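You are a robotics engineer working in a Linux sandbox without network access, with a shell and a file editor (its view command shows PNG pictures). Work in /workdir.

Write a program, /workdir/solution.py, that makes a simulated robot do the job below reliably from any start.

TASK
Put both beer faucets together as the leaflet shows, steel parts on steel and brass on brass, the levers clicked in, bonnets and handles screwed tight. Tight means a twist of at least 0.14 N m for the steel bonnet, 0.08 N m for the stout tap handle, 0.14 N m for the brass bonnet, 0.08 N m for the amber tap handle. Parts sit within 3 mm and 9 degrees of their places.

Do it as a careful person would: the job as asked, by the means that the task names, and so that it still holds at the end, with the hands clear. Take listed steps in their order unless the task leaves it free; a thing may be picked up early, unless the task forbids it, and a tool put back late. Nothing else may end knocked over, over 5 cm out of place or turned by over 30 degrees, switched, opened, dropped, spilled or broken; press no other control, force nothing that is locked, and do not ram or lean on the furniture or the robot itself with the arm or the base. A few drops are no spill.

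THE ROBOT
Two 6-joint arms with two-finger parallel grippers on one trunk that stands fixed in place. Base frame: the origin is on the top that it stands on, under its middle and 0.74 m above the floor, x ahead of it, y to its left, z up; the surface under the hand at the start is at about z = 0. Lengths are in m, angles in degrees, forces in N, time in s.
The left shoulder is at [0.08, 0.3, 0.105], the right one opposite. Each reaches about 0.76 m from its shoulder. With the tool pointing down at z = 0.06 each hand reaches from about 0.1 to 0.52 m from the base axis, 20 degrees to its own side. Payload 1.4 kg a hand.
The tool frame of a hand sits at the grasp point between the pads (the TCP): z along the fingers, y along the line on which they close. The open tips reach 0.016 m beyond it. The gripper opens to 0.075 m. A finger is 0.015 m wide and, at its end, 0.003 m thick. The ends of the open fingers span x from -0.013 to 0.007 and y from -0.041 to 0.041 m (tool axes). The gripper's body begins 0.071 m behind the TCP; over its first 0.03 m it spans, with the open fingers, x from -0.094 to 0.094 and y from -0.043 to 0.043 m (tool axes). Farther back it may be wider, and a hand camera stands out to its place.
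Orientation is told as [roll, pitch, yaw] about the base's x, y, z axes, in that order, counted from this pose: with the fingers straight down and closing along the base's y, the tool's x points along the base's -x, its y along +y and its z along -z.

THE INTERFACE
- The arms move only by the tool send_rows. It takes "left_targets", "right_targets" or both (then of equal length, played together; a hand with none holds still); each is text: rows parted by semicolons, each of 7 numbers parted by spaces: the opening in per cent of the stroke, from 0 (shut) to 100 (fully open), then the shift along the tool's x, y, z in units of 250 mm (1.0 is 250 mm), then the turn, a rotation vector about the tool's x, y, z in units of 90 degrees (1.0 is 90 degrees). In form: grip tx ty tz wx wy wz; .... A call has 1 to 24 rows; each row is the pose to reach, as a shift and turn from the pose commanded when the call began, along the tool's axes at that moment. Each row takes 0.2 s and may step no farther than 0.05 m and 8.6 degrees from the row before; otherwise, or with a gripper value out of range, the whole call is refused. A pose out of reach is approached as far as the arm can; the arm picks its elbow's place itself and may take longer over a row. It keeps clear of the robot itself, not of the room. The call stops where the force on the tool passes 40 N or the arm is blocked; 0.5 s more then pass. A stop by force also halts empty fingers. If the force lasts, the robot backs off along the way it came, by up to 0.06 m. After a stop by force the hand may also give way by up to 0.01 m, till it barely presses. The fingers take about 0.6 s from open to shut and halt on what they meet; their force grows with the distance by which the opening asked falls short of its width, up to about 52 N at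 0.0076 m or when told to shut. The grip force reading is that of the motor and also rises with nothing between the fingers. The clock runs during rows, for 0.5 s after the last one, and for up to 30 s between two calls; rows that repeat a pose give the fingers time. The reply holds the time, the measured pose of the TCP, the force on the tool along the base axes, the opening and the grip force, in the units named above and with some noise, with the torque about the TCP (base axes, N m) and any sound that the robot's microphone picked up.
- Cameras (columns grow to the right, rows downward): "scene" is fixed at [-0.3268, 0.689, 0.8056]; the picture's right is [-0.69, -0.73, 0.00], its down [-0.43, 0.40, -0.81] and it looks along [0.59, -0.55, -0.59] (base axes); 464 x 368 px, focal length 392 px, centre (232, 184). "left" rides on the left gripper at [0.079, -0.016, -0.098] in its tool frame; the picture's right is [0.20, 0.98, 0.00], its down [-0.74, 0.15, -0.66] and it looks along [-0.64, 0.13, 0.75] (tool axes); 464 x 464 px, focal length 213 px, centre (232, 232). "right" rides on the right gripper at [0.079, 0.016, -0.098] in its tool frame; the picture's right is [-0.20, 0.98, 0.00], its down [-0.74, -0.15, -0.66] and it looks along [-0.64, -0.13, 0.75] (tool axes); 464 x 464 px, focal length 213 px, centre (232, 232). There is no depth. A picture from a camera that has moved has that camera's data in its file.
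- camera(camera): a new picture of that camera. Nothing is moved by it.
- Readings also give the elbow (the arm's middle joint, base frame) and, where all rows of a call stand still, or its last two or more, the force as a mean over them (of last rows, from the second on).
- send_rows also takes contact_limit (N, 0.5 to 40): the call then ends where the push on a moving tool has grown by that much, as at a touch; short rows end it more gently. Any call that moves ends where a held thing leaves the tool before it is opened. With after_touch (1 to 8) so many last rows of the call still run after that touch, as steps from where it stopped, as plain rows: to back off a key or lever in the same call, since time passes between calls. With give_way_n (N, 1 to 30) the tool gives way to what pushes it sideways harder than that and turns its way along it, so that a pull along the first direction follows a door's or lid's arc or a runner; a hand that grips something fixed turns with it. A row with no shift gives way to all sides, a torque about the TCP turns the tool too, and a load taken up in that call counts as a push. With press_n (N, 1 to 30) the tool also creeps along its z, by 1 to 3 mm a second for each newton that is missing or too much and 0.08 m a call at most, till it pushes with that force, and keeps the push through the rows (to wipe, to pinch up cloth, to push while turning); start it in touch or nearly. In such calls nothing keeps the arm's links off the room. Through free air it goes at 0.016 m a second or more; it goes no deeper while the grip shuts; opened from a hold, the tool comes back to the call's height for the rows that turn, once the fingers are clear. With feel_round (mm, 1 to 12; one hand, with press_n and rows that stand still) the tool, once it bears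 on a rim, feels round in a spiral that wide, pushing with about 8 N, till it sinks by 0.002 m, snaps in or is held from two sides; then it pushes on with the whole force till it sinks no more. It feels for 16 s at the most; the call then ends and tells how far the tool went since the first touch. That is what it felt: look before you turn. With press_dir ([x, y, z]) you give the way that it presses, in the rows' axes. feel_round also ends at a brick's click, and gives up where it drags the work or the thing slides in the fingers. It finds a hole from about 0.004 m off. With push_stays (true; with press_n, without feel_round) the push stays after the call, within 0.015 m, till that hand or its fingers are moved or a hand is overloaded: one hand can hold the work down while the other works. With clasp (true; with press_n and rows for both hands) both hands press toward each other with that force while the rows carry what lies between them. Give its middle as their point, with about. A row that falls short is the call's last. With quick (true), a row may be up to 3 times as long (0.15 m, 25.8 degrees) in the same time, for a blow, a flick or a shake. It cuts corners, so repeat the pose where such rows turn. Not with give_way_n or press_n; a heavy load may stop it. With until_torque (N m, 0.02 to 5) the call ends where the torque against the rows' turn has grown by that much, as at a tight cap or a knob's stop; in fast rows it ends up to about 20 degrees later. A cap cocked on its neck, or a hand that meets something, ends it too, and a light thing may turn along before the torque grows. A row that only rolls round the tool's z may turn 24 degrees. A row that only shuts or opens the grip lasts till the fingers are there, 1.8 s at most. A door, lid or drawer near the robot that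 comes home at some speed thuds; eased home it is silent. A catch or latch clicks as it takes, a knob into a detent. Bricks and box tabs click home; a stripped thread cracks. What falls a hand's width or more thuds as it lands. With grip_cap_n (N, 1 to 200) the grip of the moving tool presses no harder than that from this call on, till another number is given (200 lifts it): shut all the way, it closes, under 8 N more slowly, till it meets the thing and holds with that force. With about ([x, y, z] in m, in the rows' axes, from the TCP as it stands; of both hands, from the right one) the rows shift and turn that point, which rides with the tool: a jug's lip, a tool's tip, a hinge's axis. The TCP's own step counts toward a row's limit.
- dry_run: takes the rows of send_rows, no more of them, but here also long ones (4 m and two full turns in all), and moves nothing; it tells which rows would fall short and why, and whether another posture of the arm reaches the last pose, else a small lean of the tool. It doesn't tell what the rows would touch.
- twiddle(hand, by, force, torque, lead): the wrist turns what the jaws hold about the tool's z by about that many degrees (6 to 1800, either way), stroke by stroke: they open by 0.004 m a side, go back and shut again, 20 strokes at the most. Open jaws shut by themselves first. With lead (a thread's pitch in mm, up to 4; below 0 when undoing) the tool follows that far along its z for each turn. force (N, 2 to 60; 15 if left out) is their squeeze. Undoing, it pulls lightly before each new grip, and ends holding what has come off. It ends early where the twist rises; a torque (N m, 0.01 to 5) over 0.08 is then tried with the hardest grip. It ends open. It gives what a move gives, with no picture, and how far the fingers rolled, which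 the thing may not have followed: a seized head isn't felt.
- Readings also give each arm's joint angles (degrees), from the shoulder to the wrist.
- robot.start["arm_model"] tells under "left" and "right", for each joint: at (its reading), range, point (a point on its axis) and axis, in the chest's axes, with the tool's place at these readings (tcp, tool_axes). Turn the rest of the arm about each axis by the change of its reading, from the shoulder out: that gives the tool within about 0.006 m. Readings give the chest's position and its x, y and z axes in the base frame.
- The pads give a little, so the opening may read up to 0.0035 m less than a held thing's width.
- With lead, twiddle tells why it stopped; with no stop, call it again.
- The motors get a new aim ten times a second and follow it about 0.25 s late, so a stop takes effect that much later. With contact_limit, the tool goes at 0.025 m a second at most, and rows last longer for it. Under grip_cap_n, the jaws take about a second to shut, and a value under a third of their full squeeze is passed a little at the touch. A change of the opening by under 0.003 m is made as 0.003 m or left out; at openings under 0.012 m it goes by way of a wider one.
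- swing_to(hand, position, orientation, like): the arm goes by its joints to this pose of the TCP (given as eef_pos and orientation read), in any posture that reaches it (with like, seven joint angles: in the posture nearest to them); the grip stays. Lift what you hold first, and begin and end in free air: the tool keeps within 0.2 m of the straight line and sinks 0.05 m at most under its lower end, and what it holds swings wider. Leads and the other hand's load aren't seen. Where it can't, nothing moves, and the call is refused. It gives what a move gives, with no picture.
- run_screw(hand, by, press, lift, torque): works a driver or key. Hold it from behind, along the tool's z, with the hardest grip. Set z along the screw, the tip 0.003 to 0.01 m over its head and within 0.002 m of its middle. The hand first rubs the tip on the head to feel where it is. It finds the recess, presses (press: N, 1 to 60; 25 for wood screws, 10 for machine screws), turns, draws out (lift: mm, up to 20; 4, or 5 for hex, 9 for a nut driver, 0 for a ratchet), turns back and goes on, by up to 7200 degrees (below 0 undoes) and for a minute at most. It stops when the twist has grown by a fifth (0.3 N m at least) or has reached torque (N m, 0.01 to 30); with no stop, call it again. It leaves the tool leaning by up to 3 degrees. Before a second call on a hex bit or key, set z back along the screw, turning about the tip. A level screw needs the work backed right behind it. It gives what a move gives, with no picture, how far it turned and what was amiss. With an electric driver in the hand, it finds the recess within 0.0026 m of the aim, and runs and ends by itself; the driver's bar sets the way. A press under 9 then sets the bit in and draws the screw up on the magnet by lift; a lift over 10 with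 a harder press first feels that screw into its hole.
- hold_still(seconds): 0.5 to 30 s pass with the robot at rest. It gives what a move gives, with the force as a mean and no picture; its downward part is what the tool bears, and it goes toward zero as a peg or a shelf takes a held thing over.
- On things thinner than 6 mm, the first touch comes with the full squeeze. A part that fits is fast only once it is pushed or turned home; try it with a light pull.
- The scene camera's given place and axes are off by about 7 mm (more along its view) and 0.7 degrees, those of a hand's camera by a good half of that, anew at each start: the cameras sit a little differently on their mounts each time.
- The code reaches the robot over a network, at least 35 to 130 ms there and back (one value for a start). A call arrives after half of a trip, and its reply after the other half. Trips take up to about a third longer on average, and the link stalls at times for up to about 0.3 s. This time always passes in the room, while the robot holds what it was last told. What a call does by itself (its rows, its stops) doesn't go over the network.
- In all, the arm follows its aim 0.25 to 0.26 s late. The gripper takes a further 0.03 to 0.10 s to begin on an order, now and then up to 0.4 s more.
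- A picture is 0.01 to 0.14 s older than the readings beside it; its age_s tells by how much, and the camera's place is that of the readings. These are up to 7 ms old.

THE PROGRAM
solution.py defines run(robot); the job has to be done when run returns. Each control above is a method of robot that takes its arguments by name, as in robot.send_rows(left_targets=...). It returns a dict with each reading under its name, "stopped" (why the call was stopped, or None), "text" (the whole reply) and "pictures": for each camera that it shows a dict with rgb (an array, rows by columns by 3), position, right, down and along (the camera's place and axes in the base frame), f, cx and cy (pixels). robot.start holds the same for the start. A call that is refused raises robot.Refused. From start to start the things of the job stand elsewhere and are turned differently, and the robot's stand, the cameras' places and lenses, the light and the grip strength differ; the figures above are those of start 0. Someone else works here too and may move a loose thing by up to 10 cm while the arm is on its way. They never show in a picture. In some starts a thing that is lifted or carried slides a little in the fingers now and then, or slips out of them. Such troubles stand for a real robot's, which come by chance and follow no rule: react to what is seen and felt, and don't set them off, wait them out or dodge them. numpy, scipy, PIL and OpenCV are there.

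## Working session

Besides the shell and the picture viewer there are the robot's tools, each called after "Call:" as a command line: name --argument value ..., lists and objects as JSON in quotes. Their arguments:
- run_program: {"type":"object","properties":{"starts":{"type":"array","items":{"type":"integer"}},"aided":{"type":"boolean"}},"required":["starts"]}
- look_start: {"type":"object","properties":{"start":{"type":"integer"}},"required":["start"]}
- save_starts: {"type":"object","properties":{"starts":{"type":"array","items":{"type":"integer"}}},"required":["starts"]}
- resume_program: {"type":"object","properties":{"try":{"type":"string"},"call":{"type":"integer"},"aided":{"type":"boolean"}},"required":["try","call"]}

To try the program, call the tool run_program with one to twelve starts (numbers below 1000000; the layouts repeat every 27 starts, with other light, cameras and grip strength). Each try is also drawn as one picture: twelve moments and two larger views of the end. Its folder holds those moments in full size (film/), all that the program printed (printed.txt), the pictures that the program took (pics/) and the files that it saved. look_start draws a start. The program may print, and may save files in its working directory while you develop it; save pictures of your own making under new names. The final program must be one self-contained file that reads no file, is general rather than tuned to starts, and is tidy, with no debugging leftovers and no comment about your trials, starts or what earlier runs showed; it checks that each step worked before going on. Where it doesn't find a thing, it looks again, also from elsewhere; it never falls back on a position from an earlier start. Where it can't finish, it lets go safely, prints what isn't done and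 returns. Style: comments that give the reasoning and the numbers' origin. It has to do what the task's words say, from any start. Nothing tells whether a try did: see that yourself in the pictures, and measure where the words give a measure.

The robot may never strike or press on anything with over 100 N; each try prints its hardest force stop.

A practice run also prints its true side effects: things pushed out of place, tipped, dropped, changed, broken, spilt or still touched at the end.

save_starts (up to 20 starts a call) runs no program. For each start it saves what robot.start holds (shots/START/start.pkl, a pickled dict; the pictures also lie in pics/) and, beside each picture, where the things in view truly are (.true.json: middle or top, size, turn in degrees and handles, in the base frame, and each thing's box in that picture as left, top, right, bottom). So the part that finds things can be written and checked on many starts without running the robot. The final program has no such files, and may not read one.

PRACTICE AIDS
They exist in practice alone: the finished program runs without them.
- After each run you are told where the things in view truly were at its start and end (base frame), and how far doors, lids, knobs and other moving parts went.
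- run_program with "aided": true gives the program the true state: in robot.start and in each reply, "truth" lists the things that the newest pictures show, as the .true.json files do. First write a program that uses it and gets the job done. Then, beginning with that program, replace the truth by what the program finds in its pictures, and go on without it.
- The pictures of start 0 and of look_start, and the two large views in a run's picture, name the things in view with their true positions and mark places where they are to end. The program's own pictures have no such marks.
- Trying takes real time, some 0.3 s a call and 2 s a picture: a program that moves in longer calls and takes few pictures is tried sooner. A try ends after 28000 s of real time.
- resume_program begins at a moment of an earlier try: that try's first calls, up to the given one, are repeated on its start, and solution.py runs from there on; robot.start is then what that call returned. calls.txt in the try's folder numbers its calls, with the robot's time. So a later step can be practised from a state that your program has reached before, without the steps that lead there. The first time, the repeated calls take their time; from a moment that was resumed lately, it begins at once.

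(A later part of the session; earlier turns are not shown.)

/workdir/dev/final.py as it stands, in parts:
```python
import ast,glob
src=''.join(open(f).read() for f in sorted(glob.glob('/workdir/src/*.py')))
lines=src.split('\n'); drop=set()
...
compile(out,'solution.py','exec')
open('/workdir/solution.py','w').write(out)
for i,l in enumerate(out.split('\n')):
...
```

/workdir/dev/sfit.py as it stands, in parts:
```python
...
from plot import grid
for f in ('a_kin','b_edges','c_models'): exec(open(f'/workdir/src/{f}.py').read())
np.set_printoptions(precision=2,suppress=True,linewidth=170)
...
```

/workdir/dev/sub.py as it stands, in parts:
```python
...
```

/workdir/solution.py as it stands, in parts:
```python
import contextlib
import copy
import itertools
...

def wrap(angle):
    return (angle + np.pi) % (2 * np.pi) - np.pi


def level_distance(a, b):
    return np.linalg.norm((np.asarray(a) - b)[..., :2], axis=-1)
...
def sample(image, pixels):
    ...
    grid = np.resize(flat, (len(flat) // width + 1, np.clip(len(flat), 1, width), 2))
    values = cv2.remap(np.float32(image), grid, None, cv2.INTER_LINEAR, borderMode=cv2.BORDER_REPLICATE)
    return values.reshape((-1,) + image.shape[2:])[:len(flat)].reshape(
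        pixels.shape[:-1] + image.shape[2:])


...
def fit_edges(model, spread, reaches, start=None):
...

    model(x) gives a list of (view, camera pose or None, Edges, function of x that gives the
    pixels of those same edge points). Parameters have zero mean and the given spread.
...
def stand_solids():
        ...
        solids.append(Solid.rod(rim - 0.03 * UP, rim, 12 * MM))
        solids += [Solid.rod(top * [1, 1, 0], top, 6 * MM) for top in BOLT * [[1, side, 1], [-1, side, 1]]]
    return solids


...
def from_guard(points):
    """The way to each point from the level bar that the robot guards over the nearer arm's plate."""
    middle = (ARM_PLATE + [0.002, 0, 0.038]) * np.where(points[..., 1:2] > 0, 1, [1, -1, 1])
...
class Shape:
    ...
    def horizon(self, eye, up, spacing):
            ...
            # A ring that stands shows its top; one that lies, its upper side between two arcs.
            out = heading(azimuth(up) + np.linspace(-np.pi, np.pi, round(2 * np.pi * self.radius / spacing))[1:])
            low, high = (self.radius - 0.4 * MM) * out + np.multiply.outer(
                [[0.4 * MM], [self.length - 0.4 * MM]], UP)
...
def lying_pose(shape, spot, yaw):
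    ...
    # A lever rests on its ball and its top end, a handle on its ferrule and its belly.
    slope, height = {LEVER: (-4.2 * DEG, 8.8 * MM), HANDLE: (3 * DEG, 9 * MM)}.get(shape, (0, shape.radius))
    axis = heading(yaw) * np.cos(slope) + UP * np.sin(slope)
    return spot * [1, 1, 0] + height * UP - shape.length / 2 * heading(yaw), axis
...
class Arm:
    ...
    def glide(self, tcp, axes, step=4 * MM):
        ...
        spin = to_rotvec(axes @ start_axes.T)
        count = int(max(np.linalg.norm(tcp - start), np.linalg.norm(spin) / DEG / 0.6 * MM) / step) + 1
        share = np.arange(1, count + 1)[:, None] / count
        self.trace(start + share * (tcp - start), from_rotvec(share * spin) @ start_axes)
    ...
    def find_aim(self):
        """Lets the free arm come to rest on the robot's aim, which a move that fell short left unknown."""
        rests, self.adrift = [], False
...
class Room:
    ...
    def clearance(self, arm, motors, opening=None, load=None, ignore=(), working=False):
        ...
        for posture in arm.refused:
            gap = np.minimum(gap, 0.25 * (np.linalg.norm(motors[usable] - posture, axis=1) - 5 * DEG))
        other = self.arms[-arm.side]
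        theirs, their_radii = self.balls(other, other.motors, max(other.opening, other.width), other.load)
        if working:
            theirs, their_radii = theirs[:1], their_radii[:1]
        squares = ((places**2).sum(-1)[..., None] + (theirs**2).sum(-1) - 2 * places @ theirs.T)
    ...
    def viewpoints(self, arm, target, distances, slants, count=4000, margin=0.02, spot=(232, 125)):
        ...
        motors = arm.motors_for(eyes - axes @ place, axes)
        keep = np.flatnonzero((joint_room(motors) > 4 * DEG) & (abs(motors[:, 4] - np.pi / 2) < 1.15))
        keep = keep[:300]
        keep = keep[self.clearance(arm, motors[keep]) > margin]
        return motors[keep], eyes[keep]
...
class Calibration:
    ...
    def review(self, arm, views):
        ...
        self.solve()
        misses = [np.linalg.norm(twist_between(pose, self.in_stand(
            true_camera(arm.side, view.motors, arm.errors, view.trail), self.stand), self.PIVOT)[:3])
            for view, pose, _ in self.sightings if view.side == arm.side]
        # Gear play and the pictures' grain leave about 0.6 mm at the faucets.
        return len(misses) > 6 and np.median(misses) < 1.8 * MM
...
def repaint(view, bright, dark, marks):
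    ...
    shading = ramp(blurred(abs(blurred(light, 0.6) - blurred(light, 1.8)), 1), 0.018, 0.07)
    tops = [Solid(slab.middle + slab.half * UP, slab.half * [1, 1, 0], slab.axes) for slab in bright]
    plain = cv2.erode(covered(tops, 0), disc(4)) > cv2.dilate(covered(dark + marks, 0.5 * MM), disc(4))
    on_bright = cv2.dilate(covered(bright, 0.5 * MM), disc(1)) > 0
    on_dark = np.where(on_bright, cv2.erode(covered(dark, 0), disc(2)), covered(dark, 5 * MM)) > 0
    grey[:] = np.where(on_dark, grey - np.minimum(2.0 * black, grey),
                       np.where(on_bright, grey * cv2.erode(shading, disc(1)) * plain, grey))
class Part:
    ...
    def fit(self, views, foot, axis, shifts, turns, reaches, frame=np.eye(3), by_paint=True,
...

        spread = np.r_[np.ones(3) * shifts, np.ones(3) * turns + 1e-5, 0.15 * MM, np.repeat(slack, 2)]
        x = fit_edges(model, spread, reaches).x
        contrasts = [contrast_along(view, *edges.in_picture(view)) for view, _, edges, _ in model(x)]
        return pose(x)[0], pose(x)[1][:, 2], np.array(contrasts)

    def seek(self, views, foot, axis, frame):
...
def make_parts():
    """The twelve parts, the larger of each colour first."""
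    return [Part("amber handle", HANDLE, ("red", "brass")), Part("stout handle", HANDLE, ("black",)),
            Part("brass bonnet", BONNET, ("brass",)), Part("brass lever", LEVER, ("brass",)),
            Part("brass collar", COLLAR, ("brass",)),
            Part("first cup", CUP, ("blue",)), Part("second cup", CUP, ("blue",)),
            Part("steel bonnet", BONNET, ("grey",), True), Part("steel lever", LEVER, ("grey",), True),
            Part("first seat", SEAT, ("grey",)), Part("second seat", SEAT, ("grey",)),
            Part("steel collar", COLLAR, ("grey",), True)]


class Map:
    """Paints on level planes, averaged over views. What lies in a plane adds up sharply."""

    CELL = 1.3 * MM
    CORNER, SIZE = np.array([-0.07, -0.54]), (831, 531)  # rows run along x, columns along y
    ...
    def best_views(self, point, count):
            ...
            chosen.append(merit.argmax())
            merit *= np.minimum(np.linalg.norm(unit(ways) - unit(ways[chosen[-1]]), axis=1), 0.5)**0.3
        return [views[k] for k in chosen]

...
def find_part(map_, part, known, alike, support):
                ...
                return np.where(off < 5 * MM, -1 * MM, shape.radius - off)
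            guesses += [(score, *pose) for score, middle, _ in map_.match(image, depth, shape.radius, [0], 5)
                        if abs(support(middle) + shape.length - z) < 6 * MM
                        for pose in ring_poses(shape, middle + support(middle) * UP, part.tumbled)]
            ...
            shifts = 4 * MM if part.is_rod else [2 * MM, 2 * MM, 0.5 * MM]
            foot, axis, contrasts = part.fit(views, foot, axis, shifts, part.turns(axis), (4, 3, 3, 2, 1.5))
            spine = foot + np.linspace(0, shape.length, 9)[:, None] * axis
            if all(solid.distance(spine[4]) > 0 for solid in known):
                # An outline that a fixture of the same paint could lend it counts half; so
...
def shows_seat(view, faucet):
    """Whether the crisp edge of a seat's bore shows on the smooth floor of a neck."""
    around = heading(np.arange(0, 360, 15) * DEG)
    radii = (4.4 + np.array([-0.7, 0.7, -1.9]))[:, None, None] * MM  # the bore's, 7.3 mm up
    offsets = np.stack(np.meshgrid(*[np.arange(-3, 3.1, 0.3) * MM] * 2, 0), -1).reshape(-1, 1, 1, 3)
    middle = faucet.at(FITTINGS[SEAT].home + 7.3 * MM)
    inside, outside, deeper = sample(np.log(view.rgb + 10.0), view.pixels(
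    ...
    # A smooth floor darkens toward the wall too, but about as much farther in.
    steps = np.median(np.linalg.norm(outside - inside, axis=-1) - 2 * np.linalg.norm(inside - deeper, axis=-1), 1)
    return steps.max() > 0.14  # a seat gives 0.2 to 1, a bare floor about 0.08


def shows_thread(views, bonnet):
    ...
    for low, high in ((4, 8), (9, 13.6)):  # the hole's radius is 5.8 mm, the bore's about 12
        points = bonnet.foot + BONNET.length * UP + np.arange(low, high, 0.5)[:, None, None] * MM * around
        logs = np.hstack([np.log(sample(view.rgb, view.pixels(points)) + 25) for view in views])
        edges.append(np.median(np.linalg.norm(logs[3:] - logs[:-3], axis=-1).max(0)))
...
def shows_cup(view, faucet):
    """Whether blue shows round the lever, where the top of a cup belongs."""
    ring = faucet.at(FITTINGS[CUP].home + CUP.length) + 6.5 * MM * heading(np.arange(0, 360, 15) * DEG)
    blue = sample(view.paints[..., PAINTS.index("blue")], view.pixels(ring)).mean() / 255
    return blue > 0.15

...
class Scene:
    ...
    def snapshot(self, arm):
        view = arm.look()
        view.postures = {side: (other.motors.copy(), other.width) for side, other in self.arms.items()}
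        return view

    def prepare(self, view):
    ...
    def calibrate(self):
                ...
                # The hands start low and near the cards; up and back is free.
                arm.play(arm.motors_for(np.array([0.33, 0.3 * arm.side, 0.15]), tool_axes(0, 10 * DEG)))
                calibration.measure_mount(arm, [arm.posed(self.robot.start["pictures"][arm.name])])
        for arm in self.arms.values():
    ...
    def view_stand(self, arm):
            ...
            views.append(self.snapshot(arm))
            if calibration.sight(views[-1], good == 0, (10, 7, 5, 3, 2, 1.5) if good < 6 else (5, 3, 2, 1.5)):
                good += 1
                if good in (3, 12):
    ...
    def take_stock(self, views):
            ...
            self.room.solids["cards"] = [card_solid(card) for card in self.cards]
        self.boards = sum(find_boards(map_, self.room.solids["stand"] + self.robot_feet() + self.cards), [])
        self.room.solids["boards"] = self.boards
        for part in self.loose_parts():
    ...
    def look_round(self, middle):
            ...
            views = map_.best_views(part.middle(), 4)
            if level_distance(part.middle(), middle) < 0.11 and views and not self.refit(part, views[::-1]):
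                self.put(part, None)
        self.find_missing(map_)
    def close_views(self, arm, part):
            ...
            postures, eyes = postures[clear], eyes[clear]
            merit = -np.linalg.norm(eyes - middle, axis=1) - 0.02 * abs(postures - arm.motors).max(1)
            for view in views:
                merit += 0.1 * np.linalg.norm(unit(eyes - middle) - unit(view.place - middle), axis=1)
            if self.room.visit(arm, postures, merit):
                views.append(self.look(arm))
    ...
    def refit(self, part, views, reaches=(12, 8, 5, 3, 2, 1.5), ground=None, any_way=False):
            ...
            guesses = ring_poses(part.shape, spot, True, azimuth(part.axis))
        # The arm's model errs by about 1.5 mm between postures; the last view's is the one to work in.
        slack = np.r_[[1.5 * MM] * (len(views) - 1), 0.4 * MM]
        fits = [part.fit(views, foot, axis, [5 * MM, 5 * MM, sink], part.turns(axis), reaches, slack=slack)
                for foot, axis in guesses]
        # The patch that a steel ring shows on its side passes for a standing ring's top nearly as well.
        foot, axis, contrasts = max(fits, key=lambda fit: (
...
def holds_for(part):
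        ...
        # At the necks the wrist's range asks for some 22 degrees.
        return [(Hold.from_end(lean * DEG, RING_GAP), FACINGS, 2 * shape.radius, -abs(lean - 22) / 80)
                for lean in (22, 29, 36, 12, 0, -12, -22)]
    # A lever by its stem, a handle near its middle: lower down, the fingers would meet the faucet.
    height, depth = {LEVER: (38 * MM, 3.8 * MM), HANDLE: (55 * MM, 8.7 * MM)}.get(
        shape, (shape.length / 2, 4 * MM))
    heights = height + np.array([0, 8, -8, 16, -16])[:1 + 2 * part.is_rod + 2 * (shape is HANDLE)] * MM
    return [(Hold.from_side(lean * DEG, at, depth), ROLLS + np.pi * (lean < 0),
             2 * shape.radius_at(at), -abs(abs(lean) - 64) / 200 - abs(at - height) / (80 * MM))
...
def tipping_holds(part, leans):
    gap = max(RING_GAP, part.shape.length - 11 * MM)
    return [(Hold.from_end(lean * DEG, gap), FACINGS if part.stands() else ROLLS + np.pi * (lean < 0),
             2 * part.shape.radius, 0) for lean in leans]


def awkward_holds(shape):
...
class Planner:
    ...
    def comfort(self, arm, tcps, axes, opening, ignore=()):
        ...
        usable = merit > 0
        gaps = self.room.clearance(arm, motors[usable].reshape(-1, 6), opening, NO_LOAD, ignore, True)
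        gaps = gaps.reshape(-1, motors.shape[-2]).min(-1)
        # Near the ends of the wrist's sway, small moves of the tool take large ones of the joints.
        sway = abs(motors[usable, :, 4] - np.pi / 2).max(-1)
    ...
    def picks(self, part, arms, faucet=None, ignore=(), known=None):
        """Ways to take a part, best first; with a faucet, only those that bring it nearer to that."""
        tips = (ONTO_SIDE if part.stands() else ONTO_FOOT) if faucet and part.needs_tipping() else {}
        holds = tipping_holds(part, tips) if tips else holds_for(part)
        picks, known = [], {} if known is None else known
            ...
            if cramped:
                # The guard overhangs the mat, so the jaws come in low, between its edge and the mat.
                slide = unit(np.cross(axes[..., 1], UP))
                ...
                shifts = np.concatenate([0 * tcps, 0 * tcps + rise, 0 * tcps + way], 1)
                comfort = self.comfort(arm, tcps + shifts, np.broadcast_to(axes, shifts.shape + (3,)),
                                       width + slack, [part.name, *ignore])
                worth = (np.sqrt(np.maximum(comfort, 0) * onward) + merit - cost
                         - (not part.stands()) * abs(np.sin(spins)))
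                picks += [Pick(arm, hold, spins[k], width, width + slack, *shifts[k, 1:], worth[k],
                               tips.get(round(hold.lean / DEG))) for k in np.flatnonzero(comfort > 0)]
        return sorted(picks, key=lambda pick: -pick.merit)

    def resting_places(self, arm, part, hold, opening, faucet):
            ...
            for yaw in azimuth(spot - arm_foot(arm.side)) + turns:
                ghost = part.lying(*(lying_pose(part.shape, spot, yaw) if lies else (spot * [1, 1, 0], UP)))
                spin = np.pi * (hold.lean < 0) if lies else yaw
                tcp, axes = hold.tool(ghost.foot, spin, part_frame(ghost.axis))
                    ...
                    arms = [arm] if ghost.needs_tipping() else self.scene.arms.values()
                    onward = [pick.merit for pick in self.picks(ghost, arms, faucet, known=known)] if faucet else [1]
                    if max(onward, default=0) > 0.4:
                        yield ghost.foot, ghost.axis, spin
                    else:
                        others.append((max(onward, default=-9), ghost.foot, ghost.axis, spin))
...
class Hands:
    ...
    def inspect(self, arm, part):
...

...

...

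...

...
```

```bash
cd /workdir; cp -r src tmp/src_ctx13; cat > tmp/e.py <<'EOF'
exec(open('dev/sub.py').read())
sub('j_job','''            miss = (foot + HANDLE.length / 2 * axis - part.foot) * [1, 1, 0]
''','''            # Its lean about the lever's ball tells where its middle is as well as its place does.
            by_place = foot + HANDLE.length / 2 * axis - part.foot
            by_lean = (part.middle() - part.faucet.at(THREADS[HANDLE].pivot))[2] * axis
            miss = (by_place + by_lean) / 2 * [1, 1, 0]
''')
sub('a_kin','import contextlib\n','''"""Puts two beer faucets together as their leaflet shows.

The arms' readings are off by degrees, and the parts fit to about a millimetre. So each arm
first calibrates itself and its camera on the faucet stand. The hand cameras then map the
table and find the twelve parts by their colours and outlines. Each part is looked at from
close by, picked up, and felt into its place; each step is checked by sight, touch or sound.
After a mishap the hands are freed, the table is looked over again, and the step is tried anew.

Lengths are in m and angles in radians, unless MM or DEG stands beside them.
"""

import contextlib
''')
sub('b_edges','''    values = cv2.remap(np.float32(image), grid, None, cv2.INTER_LINEAR, borderMode=cv2.BORDER_REPLICATE)
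''','''    values = cv2.remap(np.float32(image), grid, None, cv2.INTER_LINEAR,
                       borderMode=cv2.BORDER_REPLICATE)
''')
sub('c_models','''        solids += [Solid.rod(top * [1, 1, 0], top, 6 * MM) for top in BOLT * [[1, side, 1], [-1, side, 1]]]
''','''        solids += [Solid.rod(top * [1, 1, 0], top, 6 * MM)
                   for top in BOLT * [[1, side, 1], [-1, side, 1]]]
''')
sub('c_models',"The way to each point from the level bar that the robot guards over the nearer arm's plate.","The way to each point from the level bar that is guarded over the nearer arm's plate.")
sub('c_shapes','''            out = heading(azimuth(up) + np.linspace(-np.pi, np.pi, round(2 * np.pi * self.radius / spacing))[1:])
''','''            count = round(2 * np.pi * self.radius / spacing)
            out = heading(azimuth(up) + np.linspace(-np.pi, np.pi, count)[1:])
''')
sub('c_shapes','''    slope, height = {LEVER: (-4.2 * DEG, 8.8 * MM), HANDLE: (3 * DEG, 9 * MM)}.get(shape, (0, shape.radius))
''','''    rests = {LEVER: (-4.2 * DEG, 8.8 * MM), HANDLE: (3 * DEG, 9 * MM)}
    slope, height = rests.get(shape, (0, shape.radius))
''')
sub('d_arm','''        count = int(max(np.linalg.norm(tcp - start), np.linalg.norm(spin) / DEG / 0.6 * MM) / step) + 1
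''','''        length = max(np.linalg.norm(tcp - start), np.linalg.norm(spin) / DEG / 0.6 * MM)
        count = int(length / step) + 1
''')
sub('d_arm',"Lets the free arm come to rest on the robot's aim, which a move that fell short left unknown.","Lets the free arm come to rest on the robot's aim, unknown since a move fell short.")
sub('d_arm','''            gap = np.minimum(gap, 0.25 * (np.linalg.norm(motors[usable] - posture, axis=1) - 5 * DEG))
''','''            unlike = np.linalg.norm(motors[usable] - posture, axis=1)
            gap = np.minimum(gap, 0.25 * (unlike - 5 * DEG))
''')
sub('d_arm','''        theirs, their_radii = self.balls(other, other.motors, max(other.opening, other.width), other.load)
''','''        theirs, their_radii = self.balls(other, other.motors, max(other.opening, other.width),
                                         other.load)
''')
sub('d_arm','''        keep = np.flatnonzero((joint_room(motors) > 4 * DEG) & (abs(motors[:, 4] - np.pi / 2) < 1.15))
        keep = keep[:300]
''','''        sway = abs(motors[:, 4] - np.pi / 2)
        keep = np.flatnonzero((joint_room(motors) > 4 * DEG) & (sway < 1.15))[:300]
''')
sub('e_calib','''        misses = [np.linalg.norm(twist_between(pose, self.in_stand(
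            true_camera(arm.side, view.motors, arm.errors, view.trail), self.stand), self.PIVOT)[:3])
            for view, pose, _ in self.sightings if view.side == arm.side]
''','''        misses = []
        for view, pose, _ in self.sightings:
            if view.side == arm.side:
                camera = true_camera(arm.side, view.motors, arm.errors, view.trail)
                twist = twist_between(pose, self.in_stand(camera, self.stand), self.PIVOT)
                misses.append(np.linalg.norm(twist[:3]))
''')
sub('f_find','''    tops = [Solid(slab.middle + slab.half * UP, slab.half * [1, 1, 0], slab.axes) for slab in bright]
    plain = cv2.erode(covered(tops, 0), disc(4)) > cv2.dilate(covered(dark + marks, 0.5 * MM), disc(4))
''','''    tops = [Solid(slab.middle + slab.half * UP, slab.half * [1, 1, 0], slab.axes)
            for slab in bright]
    plain = (cv2.erode(covered(tops, 0), disc(4))
             > cv2.dilate(covered(dark + marks, 0.5 * MM), disc(4)))
''')
sub('f_find','''        spread = np.r_[np.ones(3) * shifts, np.ones(3) * turns + 1e-5, 0.15 * MM, np.repeat(slack, 2)]
''','''        spread = np.r_[np.ones(3) * shifts, np.ones(3) * turns + 1e-5, 0.15 * MM,
                       np.repeat(slack, 2)]
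''')
sub('f_find','''        contrasts = [contrast_along(view, *edges.in_picture(view)) for view, _, edges, _ in model(x)]
''','''        contrasts = [contrast_along(view, *edges.in_picture(view))
                     for view, _, edges, _ in model(x)]
''')
cut('f_find','''    return [Part("amber handle"''','''

class Map:''','''    return [Part("amber handle", HANDLE, ("red", "brass")),
            Part("stout handle", HANDLE, ("black",)),
            Part("brass bonnet", BONNET, ("brass",)),
            Part("brass lever", LEVER, ("brass",)),
            Part("brass collar", COLLAR, ("brass",)),
            Part("first cup", CUP, ("blue",)),
            Part("second cup", CUP, ("blue",)),
            Part("steel bonnet", BONNET, ("grey",), mirrors=True),
            Part("steel lever", LEVER, ("grey",), mirrors=True),
            Part("first seat", SEAT, ("grey",)),
            Part("second seat", SEAT, ("grey",)),
            Part("steel collar", COLLAR, ("grey",), mirrors=True)]
''')
sub('f_find','''            merit *= np.minimum(np.linalg.norm(unit(ways) - unit(ways[chosen[-1]]), axis=1), 0.5)**0.3
''','''            unlike = np.linalg.norm(unit(ways) - unit(ways[chosen[-1]]), axis=1)
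            merit *= np.minimum(unlike, 0.5)**0.3
''')
sub('f_find','''            guesses += [(score, *pose) for score, middle, _ in map_.match(image, depth, shape.radius, [0], 5)
''','''            found = map_.match(image, depth, shape.radius, [0], 5)
            guesses += [(score, *pose) for score, middle, _ in found
''')
sub('f_find','''            foot, axis, contrasts = part.fit(views, foot, axis, shifts, part.turns(axis), (4, 3, 3, 2, 1.5))
''','''            foot, axis, contrasts = part.fit(views, foot, axis, shifts, part.turns(axis),
                                             (4, 3, 3, 2, 1.5))
''')
sub('f_find','''    steps = np.median(np.linalg.norm(outside - inside, axis=-1) - 2 * np.linalg.norm(inside - deeper, axis=-1), 1)
''','''    steps = np.median(np.linalg.norm(outside - inside, axis=-1)
                      - 2 * np.linalg.norm(inside - deeper, axis=-1), 1)
''')
sub('f_find','''        points = bonnet.foot + BONNET.length * UP + np.arange(low, high, 0.5)[:, None, None] * MM * around
''','''        radii = np.arange(low, high, 0.5)[:, None, None] * MM
        points = bonnet.foot + BONNET.length * UP + radii * around
''')
sub('f_find','''    ring = faucet.at(FITTINGS[CUP].home + CUP.length) + 6.5 * MM * heading(np.arange(0, 360, 15) * DEG)
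    blue = sample(view.paints[..., PAINTS.index("blue")], view.pixels(ring)).mean() / 255
''','''    around = heading(np.arange(0, 360, 15) * DEG)
    points = faucet.at(FITTINGS[CUP].home + CUP.length) + 6.5 * MM * around
    blue = sample(view.paints[..., PAINTS.index("blue")], view.pixels(points)).mean() / 255
''')
sub('g_scene','''        view.postures = {side: (other.motors.copy(), other.width) for side, other in self.arms.items()}
''','''        view.postures = {side: (other.motors.copy(), other.width)
                         for side, other in self.arms.items()}
''')
sub('g_scene','''                arm.play(arm.motors_for(np.array([0.33, 0.3 * arm.side, 0.15]), tool_axes(0, 10 * DEG)))
''','''                clear = np.array([0.33, 0.3 * arm.side, 0.15])
                arm.play(arm.motors_for(clear, tool_axes(0, 10 * DEG)))
''')
sub('g_scene','''            if calibration.sight(views[-1], good == 0, (10, 7, 5, 3, 2, 1.5) if good < 6 else (5, 3, 2, 1.5)):
''','''            reaches = (10, 7, 5, 3, 2, 1.5) if good < 6 else (5, 3, 2, 1.5)
            if calibration.sight(views[-1], good == 0, reaches):
''')
sub('g_scene','''        self.boards = sum(find_boards(map_, self.room.solids["stand"] + self.robot_feet() + self.cards), [])
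''','''        known = self.room.solids["stand"] + self.robot_feet() + self.cards
        self.boards = sum(find_boards(map_, known), [])
''')
sub('g_scene','''            if level_distance(part.middle(), middle) < 0.11 and views and not self.refit(part, views[::-1]):
''','''            near = level_distance(part.middle(), middle) < 0.11
            if near and views and not self.refit(part, views[::-1]):
''')
sub('g_scene','''            merit = -np.linalg.norm(eyes - middle, axis=1) - 0.02 * abs(postures - arm.motors).max(1)
            for view in views:
                merit += 0.1 * np.linalg.norm(unit(eyes - middle) - unit(view.place - middle), axis=1)
''','''            ways = eyes - middle
            merit = -np.linalg.norm(ways, axis=1) - 0.02 * abs(postures - arm.motors).max(1)
            for view in views:
                merit += 0.1 * np.linalg.norm(unit(ways) - unit(view.place - middle), axis=1)
''')
sub('g_scene',"# The arm's model errs by about 1.5 mm between postures; the last view's is the one to work in.","# The arm's model errs by about 1.5 mm between postures; the hand works near the last one.")
sub('g_scene','''        fits = [part.fit(views, foot, axis, [5 * MM, 5 * MM, sink], part.turns(axis), reaches, slack=slack)
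''','''        shifts = [5 * MM, 5 * MM, sink]
        fits = [part.fit(views, foot, axis, shifts, part.turns(axis), reaches, slack=slack)
''')
sub('g_scene',"# The patch that a steel ring shows on its side passes for a standing ring's top nearly as well.","# The patch that a steel ring shows on its side nearly passes for a standing ring's top.")
sub('h_plan','''        return [(Hold.from_end(lean * DEG, RING_GAP), FACINGS, 2 * shape.radius, -abs(lean - 22) / 80)
                for lean in (22, 29, 36, 12, 0, -12, -22)]
''','''        return [(Hold.from_end(lean * DEG, RING_GAP), FACINGS, 2 * shape.radius,
                 -abs(lean - 22) / 80) for lean in (22, 29, 36, 12, 0, -12, -22)]
''')
sub('h_plan','''    heights = height + np.array([0, 8, -8, 16, -16])[:1 + 2 * part.is_rod + 2 * (shape is HANDLE)] * MM
''','''    heights = height + np.array({LEVER: (0, 8, -8), HANDLE: (0, 8, -8, 16, -16)}.get(shape, [0])) * MM
''')
sub('h_plan','''    heights = height + np.array({LEVER: (0, 8, -8), HANDLE: (0, 8, -8, 16, -16)}.get(shape, [0])) * MM
''','''    others = {LEVER: (8, -8), HANDLE: (8, -8, 16, -16)}.get(shape, ())
    heights = height + np.r_[0, others] * MM
''')
sub('h_plan','''    return [(Hold.from_end(lean * DEG, gap), FACINGS if part.stands() else ROLLS + np.pi * (lean < 0),
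             2 * part.shape.radius, 0) for lean in leans]
''','''    return [(Hold.from_end(lean * DEG, gap),
             FACINGS if part.stands() else ROLLS + np.pi * (lean < 0), 2 * part.shape.radius, 0)
            for lean in leans]
''')
sub('h_plan','''        gaps = self.room.clearance(arm, motors[usable].reshape(-1, 6), opening, NO_LOAD, ignore, True)
''','''        gaps = self.room.clearance(arm, motors[usable].reshape(-1, 6), opening, NO_LOAD, ignore,
                                   working=True)
''')
sub('h_plan',"Ways to take a part, best first; with a faucet, only those that bring it nearer to that.","Ways to take a part, best first; with a faucet, only those that lead on to there.")
sub('h_plan','''        tips = (ONTO_SIDE if part.stands() else ONTO_FOOT) if faucet and part.needs_tipping() else {}
''','''        tips = {}
        if faucet and part.needs_tipping():
            tips = ONTO_SIDE if part.stands() else ONTO_FOOT
''')
sub('h_plan',"# The guard overhangs the mat, so the jaws come in low, between its edge and the mat.","# The guard overhangs the mat, so the jaws come in low, under its edge.")
sub('h_plan','''                comfort = self.comfort(arm, tcps + shifts, np.broadcast_to(axes, shifts.shape + (3,)),
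                                       width + slack, [part.name, *ignore])
''','''                comfort = self.comfort(arm, tcps + shifts, np.repeat(axes, 3, 1), width + slack,
                                       [part.name, *ignore])
''')
sub('h_plan','''                               tips.get(round(hold.lean / DEG))) for k in np.flatnonzero(comfort > 0)]
''','''                               tips.get(round(hold.lean / DEG)))
                          for k in np.flatnonzero(comfort > 0)]
''')
sub('h_plan','''                ghost = part.lying(*(lying_pose(part.shape, spot, yaw) if lies else (spot * [1, 1, 0], UP)))
''','''                pose = lying_pose(part.shape, spot, yaw) if lies else (spot * [1, 1, 0], UP)
                ghost = part.lying(*pose)
''')
sub('h_plan','''                    onward = [pick.merit for pick in self.picks(ghost, arms, faucet, known=known)] if faucet else [1]
''','''                    picks = self.picks(ghost, arms, faucet, known=known) if faucet else []
                    onward = picks[0].merit if picks else -np.inf
''')
sub('h_plan','''                    if max(onward, default=0) > 0.4:
''','''                    if not faucet or onward > 0.4:
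''')
sub('h_plan','''others.append((max(onward, default=-9), ghost.foot''','''others.append((onward, ghost.foot''')
sub('i_hands',"Goes to the first of these shifts of a pose; tells whether the robot would go on to the rest.","Goes to the first of these shifts of a pose; tells whether the rest can follow.")
sub('i_hands','''        if views and not all(self.scene.refit(part, views, any_way=True) for _ in range(1 + part.tumbled)):
''','''        fits = 2 if part.tumbled else 1
        if views and not all(self.scene.refit(part, views, any_way=True) for _ in range(fits)):
''')
sub('i_hands',"Picks a part up; with a faucet, in a way that suits it. Gives that way, if there is one.","Picks a part up; with a faucet, in a way that suits it. Gives that way, or None.")
sub('i_hands','''        level = (self.room.distance(under * [1, 1, 0] + (ground + 5 * MM) * UP, [part.name]).min() > 4 * MM
''','''        free = self.room.distance(under * [1, 1, 0] + (ground + 5 * MM) * UP, [part.name])
        level = (free.min() > 4 * MM
''')
sub('i_hands','''        foot, axis, contrasts = part.fit([view], *self.hold.part_pose(arm), [1 * MM, 0.3 * MM, 1 * MM],
                                         0, (6, 4, 3, 2, 1.5), arm.pose()[1])
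''','''        slide = [1 * MM, 0.3 * MM, 1 * MM]
        foot, axis, contrasts = part.fit([view], *self.hold.part_pose(arm), slide, 0,
                                         (6, 4, 3, 2, 1.5), arm.pose()[1])
''')
sub('i_hands','''                self.back_off(arm, max(arm.opening, arm.width + 10 * MM), -40 * MM * arm.pose()[1][:, 2])
''','''                backward = -arm.pose()[1][:, 2]
                self.back_off(arm, max(arm.opening, arm.width + 10 * MM), 40 * MM * backward)
''')
sub('i_hands','''        near.sort(key=lambda other: (not planner.picks(part, arms, ignore=[other.name]),
                                     min(solid.distance(part.middle()) for solid in other.solids())))
''','''        near.sort(key=lambda other: (
            not planner.picks(part, arms, ignore=[other.name]),
            min(solid.distance(part.middle()) for solid in other.solids())))
''')
sub('j_job','''        parts = [part for part in self.scene.parts if part.name in names and part.faucet in (None, faucet)]
''','''        parts = [part for part in self.scene.parts
                 if part.name in names and part.faucet in (None, faucet)]
''')
sub('j_job','''            arrived = hands.approach(arm, tcp, axes, ((fitting.top - fitting.end + 11 * MM) * UP, 0 * UP))
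''','''            above = (fitting.top - fitting.end + 11 * MM) * UP
            arrived = hands.approach(arm, tcp, axes, (above, 0 * UP))
''')
sub('j_job',"# A ring that stands out little from the fingertips can't sink far: go by the contrast.","# A ring that barely stands out from the fingertips can't sink far: compare depths.")
sub('j_job','''        tops = [part.foot[2] + part.shape.length for part in self.scene.parts if part.faucet is faucet]
''','''        tops = [part.foot[2] + part.shape.length for part in self.scene.parts
                if part.faucet is faucet]
''')
sub('j_job','''                    comfort = self.planner.at_faucet(arm, hold, faucet, heights, opening, [part.name])
''','''                    comfort = self.planner.at_faucet(arm, hold, faucet, heights, opening,
                                                     [part.name])
''')
sub('j_job','''                        options.append((len(facings) + 5 * ease - rank + 2 * nearness, arm, hold, facings))
''','''                        merit = len(facings) + 5 * ease - rank + 2 * nearness
                        options.append((merit, arm, hold, facings))
''')
sub('j_job','''            arm.play([arm.pushing(start, -force * UP) for force in np.linspace(pushes[-1], push, 4)])
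''','''            forces = np.linspace(pushes[-1], push, 4)
            arm.play([arm.pushing(start, -force * UP) for force in forces])
''')
sub('j_job',"Turns a part down the rest of its thread, with a grip so light that it slips at the end.","Turns a part down the rest of its thread, with a grip that slips at the end.")
sub('j_job','''        arm, hold, facings = self.regrip(part, THREADS[HANDLE].running_holds, 2 * HANDLE.radius, 90 * DEG)
''','''        thread = THREADS[HANDLE]
        arm, hold, facings = self.regrip(part, thread.running_holds, 2 * HANDLE.radius, 90 * DEG)
''')
sub('j_job','part.faucet.at(THREADS[HANDLE].pivot)','part.faucet.at(thread.pivot)')
sub('j_job',"# If it left the jaws past the mouth, it has most likely gone on; what follows will tell.","# If it left the jaws past the mouth, it has most likely gone on; its check will tell.")
sub('j_job','''        self.scene.put(part, faucet.at(fitting.end if part.shape in (LEVER, *THREADS) else fitting.home))
''','''        falls_home = part.shape in (SEAT, CUP, COLLAR)
        self.scene.put(part, faucet.at(fitting.home if falls_home else fitting.end))
''')
sub('j_job','''        self.stroke(hands.arm, hands.hold, faucet.at(FITTINGS[HANDLE].end), facing, facing - room, -2 * UP)
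''','''        foot = faucet.at(FITTINGS[HANDLE].end)
        self.stroke(hands.arm, hands.hold, foot, facing, facing - room, -2 * UP)
''')
sub('j_job','''        postures, eyes = room.viewpoints(arm, faucet.rim, (0.08, 0.13), (0, 15 * DEG), 30000, 12 * MM)
        merit = -np.linalg.norm(eyes - faucet.rim, axis=1) - 0.02 * abs(postures - arm.motors).max(1)
''','''        postures, eyes = room.viewpoints(arm, faucet.rim, (0.08, 0.13), (0, 15 * DEG), 30000,
                                         12 * MM)
        merit = (-np.linalg.norm(eyes - faucet.rim, axis=1)
                 - 0.02 * abs(postures - arm.motors).max(1))
''')
sub('j_job','''        for rod in sorted((part for part in scene.loose_parts() if part.is_rod and part not in self.lifted),
                          key=lambda rod: rod.shape.radius + scene.support(rod.middle()) - rod.middle()[2]):
''','''        rods = [part for part in scene.loose_parts() if part.is_rod and part not in self.lifted]
        rods.sort(key=lambda rod: rod.shape.radius + scene.support(rod.middle()) - rod.middle()[2])
        for rod in rods:
''')
sub('k_run','''        print(f"Not done on the {faucet.metal} faucet: {', '.join(undone[faucet])}." if faucet in undone
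              else f"The {faucet.metal} faucet is put together.")
''','''        if faucet in undone:
            print(f"Not done on the {faucet.metal} faucet: {', '.join(undone[faucet])}.")
        else:
            print(f"The {faucet.metal} faucet is put together.")
''')
EOF
python3 tmp/e.py; python3 dev/final.py; python3 - <<'EOF'
import sys; sys.path.insert(0,'/workdir')
import solution as S, numpy as np
print(np.r_[0,()], np.r_[0,(8,-8)])
h=S.Hold.from_end(0.3,0.003); t,a=h.tool(np.zeros(3),S.FACINGS[:,None]); print(t.shape,a.shape,np.repeat(a,3,1).shape)
# undefined names
import ast,builtins,symtable
src=open('/workdir/solution.py').read()
def walk(t):
    for s in t.get_symbols():
        if s.is_global() and s.is_referenced() and not hasattr(S,s.get_name()) and not hasattr(builtins,s.get_name()): print('undefined',t.get_name(),s.get_name())
        if t.get_type()=='function' and s.is_local() and not s.is_referenced() and not s.is_parameter() and s.get_name()!='_' and not any(s.get_name() in c.get_frees() for c in t.get_children() if c.get_type()=='function'): print('unused',t.get_name(),s.get_name())
    for c in t.get_children(): walk(c)
walk(symtable.symtable(src,'s','exec'))
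import re
for n in ast.walk(ast.parse(src)):
    if isinstance(n,(ast.FunctionDef,ast.ClassDef)) and len(re.findall(r'\b'+n.name+r'\b',src))<2: print('never used',n.name)
for n in re.findall(r'\b[A-Z][A-Z_]{2,}\b',src):
    if len(re.findall(r'\b'+n+r'\b',src))<2: print('const once',n)
EOF
```

```text
[0.] [ 0  8 -8]
(48, 1, 3) (48, 1, 3, 3) (48, 3, 3, 3)
undefined top x
undefined top z
undefined top thick
undefined top y
undefined top way
undefined top lean
unused genexpr name
unused fit_edges pixels_at
unused link_balls shoulder
unused link_balls elbow
unused link_balls pitch
unused link_balls forearm
unused balks_at stops
unused shows_thread points
unused take_stock place
unused take_stock axes
unused refit slack
unused refit shifts
unused holds_for depth
unused holds_for heights
unused tipping_holds gap
unused picks worth
unused watch tcp
unused part_for names
unused click start
unused best_run count
never used wrap
never used __getitem__
const once TCP
const once MORPH_ELLIPSE
const once BORDER_REPLICATE
const once RRT
const once WARP_INVERSE_MAP
const once MORPH_CLOSE
const once MORPH_OPEN
```

```bash
cd /workdir; cat > tmp/e.py <<'EOF'
exec(open('dev/sub.py').read())
sub('a_kin','''def wrap(angle):
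    return (angle + np.pi) % (2 * np.pi) - np.pi


''','')
EOF
python3 tmp/e.py; echo 'def wrap(a): return (a+np.pi)%(2*np.pi)-np.pi' >> dev/h.py; python3 dev/final.py; wc solution.py
```

```text
  3038  18854 152623 solution.py
```

Call:
run_program --starts '[7,14,15,16]'

```text
start 7: the simulator could not run this start; take another

start 14: the program ran to its end; ended at 2322 s after 1375 calls; force stops 0; side effects: none; picture: runs/076_start14/film.png
truly, at the start (base frame, m): lever seat middle [0.293, 0.274, 0.005], turned 135.0 degrees; steel collar middle [0.136, 0.264, 0.007], turned -139.0 degrees; lever seat middle [0.037, -0.105, 0.005], turned 30.0 degrees; bearing cup middle [0.295, -0.299, 0.006], turned -60.0 degrees; brass collar middle [0.123, -0.126, 0.007], turned -77.0 degrees; steel lever middle [0.407, -0.141, 0.007], turned -111.0 degrees; steel bonnet middle [0.281, -0.424, 0.009], turned -148.0 degrees; stout tap handle middle [0.303, 0.346, 0.011], turned 91.0 degrees; brass lever middle [0.158, 0.038, 0.008], turned 81.0 degrees; brass bonnet middle [0.216, 0.157, 0.009], turned 175.0 degrees; amber tap handle middle [0.474, -0.249, 0.016], turned -58.0 degrees; drying board middle [0.393, -0.27, 0.014], turned -115.0 degrees; drying board middle [0.36, 0.205, 0.014], turned -90.0 degrees; leaflet middle [0.575, 0.229, 0.133], turned -78.0 degrees; faucet parts card middle [0.548, -0.432, 0.142], turned -88.0 degrees
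truly, at the end (base frame, m): steel collar middle [0.235, 0.009, 0.147], turned 23.0 degrees; brass collar middle [0.235, -0.11, 0.147], turned -139.0 degrees; steel bonnet middle [0.235, 0.01, 0.132], turned -65.0 degrees; stout tap handle middle [0.233, 0.008, 0.206], turned -66.0 degrees; brass bonnet middle [0.235, -0.11, 0.132], turned 167.0 degrees; amber tap handle middle [0.235, -0.11, 0.207], turned 89.0 degrees; drying board middle [0.393, -0.27, 0.014], turned -115.0 degrees; faucet parts card middle [0.548, -0.432, 0.142], turned -88.0 degrees; leaflet middle [0.575, 0.229, 0.133], turned -78.0 degrees
Mishap: the first seat isn't where it was seen.
Mishap: the left hand was stopped: stopped in row 2 (left hand): the arm was blocked; the commanded pose is now the measured one.
The steel faucet is put together.
The brass faucet is put together.

start 15: the program ran to its end; ended at 2132 s after 1263 calls; force stops 0; side effects: none; picture: runs/076_start15/film.png
truly, at the start (base frame, m): bearing cup middle [0.441, -0.237, 0.006], turned 25.0 degrees; brass collar middle [0.328, -0.45, 0.007], turned -57.0 degrees; steel lever middle [0.143, -0.062, 0.007], turned 158.0 degrees; steel bonnet middle [0.143, -0.176, 0.009], turned 95.0 degrees; stout tap handle middle [0.152, -0.012, 0.013], turned -142.0 degrees; brass lever middle [0.379, 0.329, 0.007], turned 131.0 degrees; brass bonnet middle [0.436, -0.088, 0.009], turned 170.0 degrees; amber tap handle middle [0.208, -0.359, 0.011], turned 148.0 degrees; drying board middle [0.36, -0.305, 0.014], turned -90.0 degrees; drying board middle [0.36, 0.205, 0.014], turned -90.0 degrees; faucet parts card middle [0.574, -0.244, 0.142], turned -85.0 degrees; leaflet middle [0.587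, 0.264, 0.133], turned -82.0 degrees
truly, at the end (base frame, m): steel collar middle [0.235, 0.01, 0.147], turned -8.0 degrees; brass collar middle [0.235, -0.11, 0.147], turned -32.0 degrees; steel bonnet middle [0.235, 0.01, 0.132], turned 132.0 degrees; stout tap handle middle [0.235, 0.011, 0.207], turned 13.0 degrees; brass bonnet middle [0.235, -0.11, 0.132], turned 147.0 degrees; amber tap handle middle [0.235, -0.11, 0.207], turned 54.0 degrees; drying board middle [0.36, -0.305, 0.014], turned -90.0 degrees; drying board middle [0.36, 0.205, 0.014], turned -90.0 degrees; faucet parts card middle [0.574, -0.244, 0.142], turned -85.0 degrees; leaflet middle [0.587, 0.264, 0.133], turned -82.0 degrees
Mishap: the left hand was stopped: left hand out of reach, approached as far as the arm can.
The steel faucet is put together.
The brass faucet is put together.

start 16: the program ran to its end; ended at 2318 s after 1372 calls; force stops 0; side effects: none; picture: runs/076_start16/film.png
truly, at the start (base frame, m): lever seat middle [0.381, 0.117, 0.005], turned -178.0 degrees; steel collar middle [0.293, 0.179, 0.007], turned 161.0 degrees; lever seat middle [0.452, -0.223, 0.005], turned 84.0 degrees; brass collar middle [0.145, -0.247, 0.007], turned 64.0 degrees; steel lever middle [0.144, -0.19, 0.007], turned -89.0 degrees; steel bonnet middle [0.388, -0.414, 0.009], turned 158.0 degrees; stout tap handle middle [0.174, 0.308, 0.011], turned 73.0 degrees; brass lever middle [0.436, 0.108, 0.007], turned -40.0 degrees; brass bonnet middle [0.431, -0.131, 0.009], turned 168.0 degrees; amber tap handle middle [0.46, -0.265, 0.011], turned -13.0 degrees; drying board middle [0.36, -0.305, 0.014], turned -90.0 degrees; drying board middle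 [0.282, 0.275, 0.014], turned -59.0 degrees; leaflet middle [0.593, 0.34, 0.133], turned -73.0 degrees; faucet parts card middle [0.624, -0.331, 0.142], turned -114.0 degrees
truly, at the end (base frame, m): steel collar middle [0.235, 0.01, 0.147], turned 84.0 degrees; brass collar middle [0.235, -0.11, 0.147], turned 81.0 degrees; steel bonnet middle [0.235, 0.01, 0.132], turned -127.0 degrees; stout tap handle middle [0.235, 0.011, 0.207], turned -39.0 degrees; brass bonnet middle [0.235, -0.11, 0.132], turned -177.0 degrees; amber tap handle middle [0.235, -0.111, 0.207], turned 51.0 degrees; drying board middle [0.36, -0.305, 0.014], turned -90.0 degrees; drying board middle [0.282, 0.275, 0.014], turned -59.0 degrees; leaflet middle [0.593, 0.34, 0.133], turned -73.0 degrees; faucet parts card middle [0.624, -0.331, 0.142], turned -114.0 degrees
Mishap: the second seat wasn't in the jaws (0.0 mm).
The steel faucet is put together.
The brass faucet is put together.
```

```bash
cd /workdir; ls runs/076_start14; ls runs/076_start14/pics | tail -24; tail -130 runs/076_start14/calls.txt | cut -c1-140
```

```text
calls.txt
film
film.png
pics
printed.txt
solution.py
773_left.json
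773_left.png
898_left.json
898_left.png
901_left.json
901_left.png
907_left.json
907_left.png
927_left.json
927_left.png
930_left.json
930_left.png
935_left.json
935_left.png
945_left.json
945_left.png
976_right.json
976_right.png
980_right.json
980_right.png
986_right.json
986_right.png
995_right.json
995_right.png
1246 2100.9 s send_rows
1247 2105.5 s send_rows
1248 2107.2 s send_rows
1249 2111.8 s send_rows
1250 2112.9 s send_rows
1251 2117.5 s send_rows
1252 2119.5 s send_rows
1253 2122.1 s send_rows
1254 2123.1 s send_rows
1255 2124.0 s send_rows
1256 2125.0 s send_rows
1257 2127.0 s send_rows
1258 2127.2 s dry_run
1259 2127.3 s dry_run
1260 2128.7 s send_rows
1261 2128.7 s dry_run
1262 2131.7 s send_rows
1263 2133.9 s send_rows
1264 2136.1 s send_rows
1265 2138.3 s send_rows
1266 2139.9 s send_rows
1267 2140.9 s send_rows
1268 2142.0 s send_rows
1269 2143.0 s send_rows
1270 2144.0 s send_rows
1271 2145.0 s send_rows
1272 2146.0 s send_rows
1273 2148.4 s send_rows
1274 2150.0 s send_rows
1275 2151.8 s send_rows
1276 2152.7 s send_rows
1277 2153.7 s send_rows
1278 2154.7 s send_rows
1279 2155.9 s send_rows
1280 2156.8 s send_rows
1281 2157.9 s send_rows
1282 2159.6 s send_rows
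1283 2160.7 s send_rows
1284 2163.1 s send_rows
1285 2164.1 s send_rows
1286 2165.1 s send_rows
1287 2166.2 s send_rows
1288 2167.2 s send_rows
1289 2168.2 s send_rows
1290 2169.2 s send_rows
1291 2171.7 s send_rows
1292 2173.1 s send_rows
1293 2174.9 s send_rows
1294 2175.9 s send_rows
1295 2176.9 s send_rows
1296 2177.9 s send_rows
1297 2178.9 s send_rows
1298 2179.9 s send_rows
1299 2180.9 s send_rows
1300 2182.5 s send_rows
1301 2183.7 s send_rows
1302 2185.4 s send_rows
1303 2185.7 s dry_run
1304 2190.3 s send_rows
1305 2190.4 s dry_run
1306 2190.5 s dry_run
1307 2193.5 s send_rows
1308 2193.6 s dry_run
1309 2196.2 s send_rows
1310 2198.4 s send_rows
1311 2200.6 s send_rows
1312 2202.8 s send_rows
1313 2205.0 s send_rows
1314 2207.2 s send_rows
1315 2209.3 s send_rows
1316 2211.7 s send_rows
1317 2212.5 s send_rows
1318 2214.3 s send_rows
1319 2216.5 s send_rows
1320 2218.8 s send_rows
1321 2221.0 s send_rows
1322 2223.1 s send_rows
1323 2225.3 s send_rows
1324 2227.5 s send_rows
1325 2229.1 s send_rows
1326 2233.2 s send_rows
1327 2235.0 s send_rows
1328 2237.4 s send_rows
1329 2239.6 s send_rows
1330 2241.8 s send_rows
1331 2244.0 s send_rows
1332 2246.2 s send_rows
1333 2248.4 s send_rows
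1334 2249.6 s send_rows
1335 2249.6 s camera
1336 2253.6 s send_rows
1337 2253.7 s camera
1338 2254.8 s send_rows
1339 2255.8 s send_rows
1340 2257.8 s send_rows
1341 2258.2 s dry_run
1342 2261.8 s send_rows
1343 2261.9 s dry_run
1344 2262.1 s dry_run
1345 2264.8 s send_rows
1346 2264.9 s dry_run
1347 2268.0 s send_rows
1348 2270.2 s send_rows
1349 2272.4 s send_rows
1350 2274.8 s send_rows
1351 2275.6 s send_rows
1352 2277.4 s send_rows
1353 2279.6 s send_rows
1354 2281.8 s send_rows
1355 2284.0 s send_rows
1356 2286.1 s send_rows
1357 2288.3 s send_rows
1358 2290.6 s send_rows
1359 2292.2 s send_rows
1360 2296.1 s send_rows
1361 2297.9 s send_rows
1362 2300.1 s send_rows
1363 2302.3 s send_rows
1364 2304.5 s send_rows
1365 2306.7 s send_rows
1366 2308.9 s send_rows
1367 2310.1 s send_rows
1368 2310.2 s camera
1369 2314.2 s send_rows
1370 2314.3 s camera
1371 2315.3 s send_rows
1372 2316.3 s send_rows
1373 2318.3 s send_rows
1374 2318.4 s dry_run
1375 2322.2 s send_rows
```

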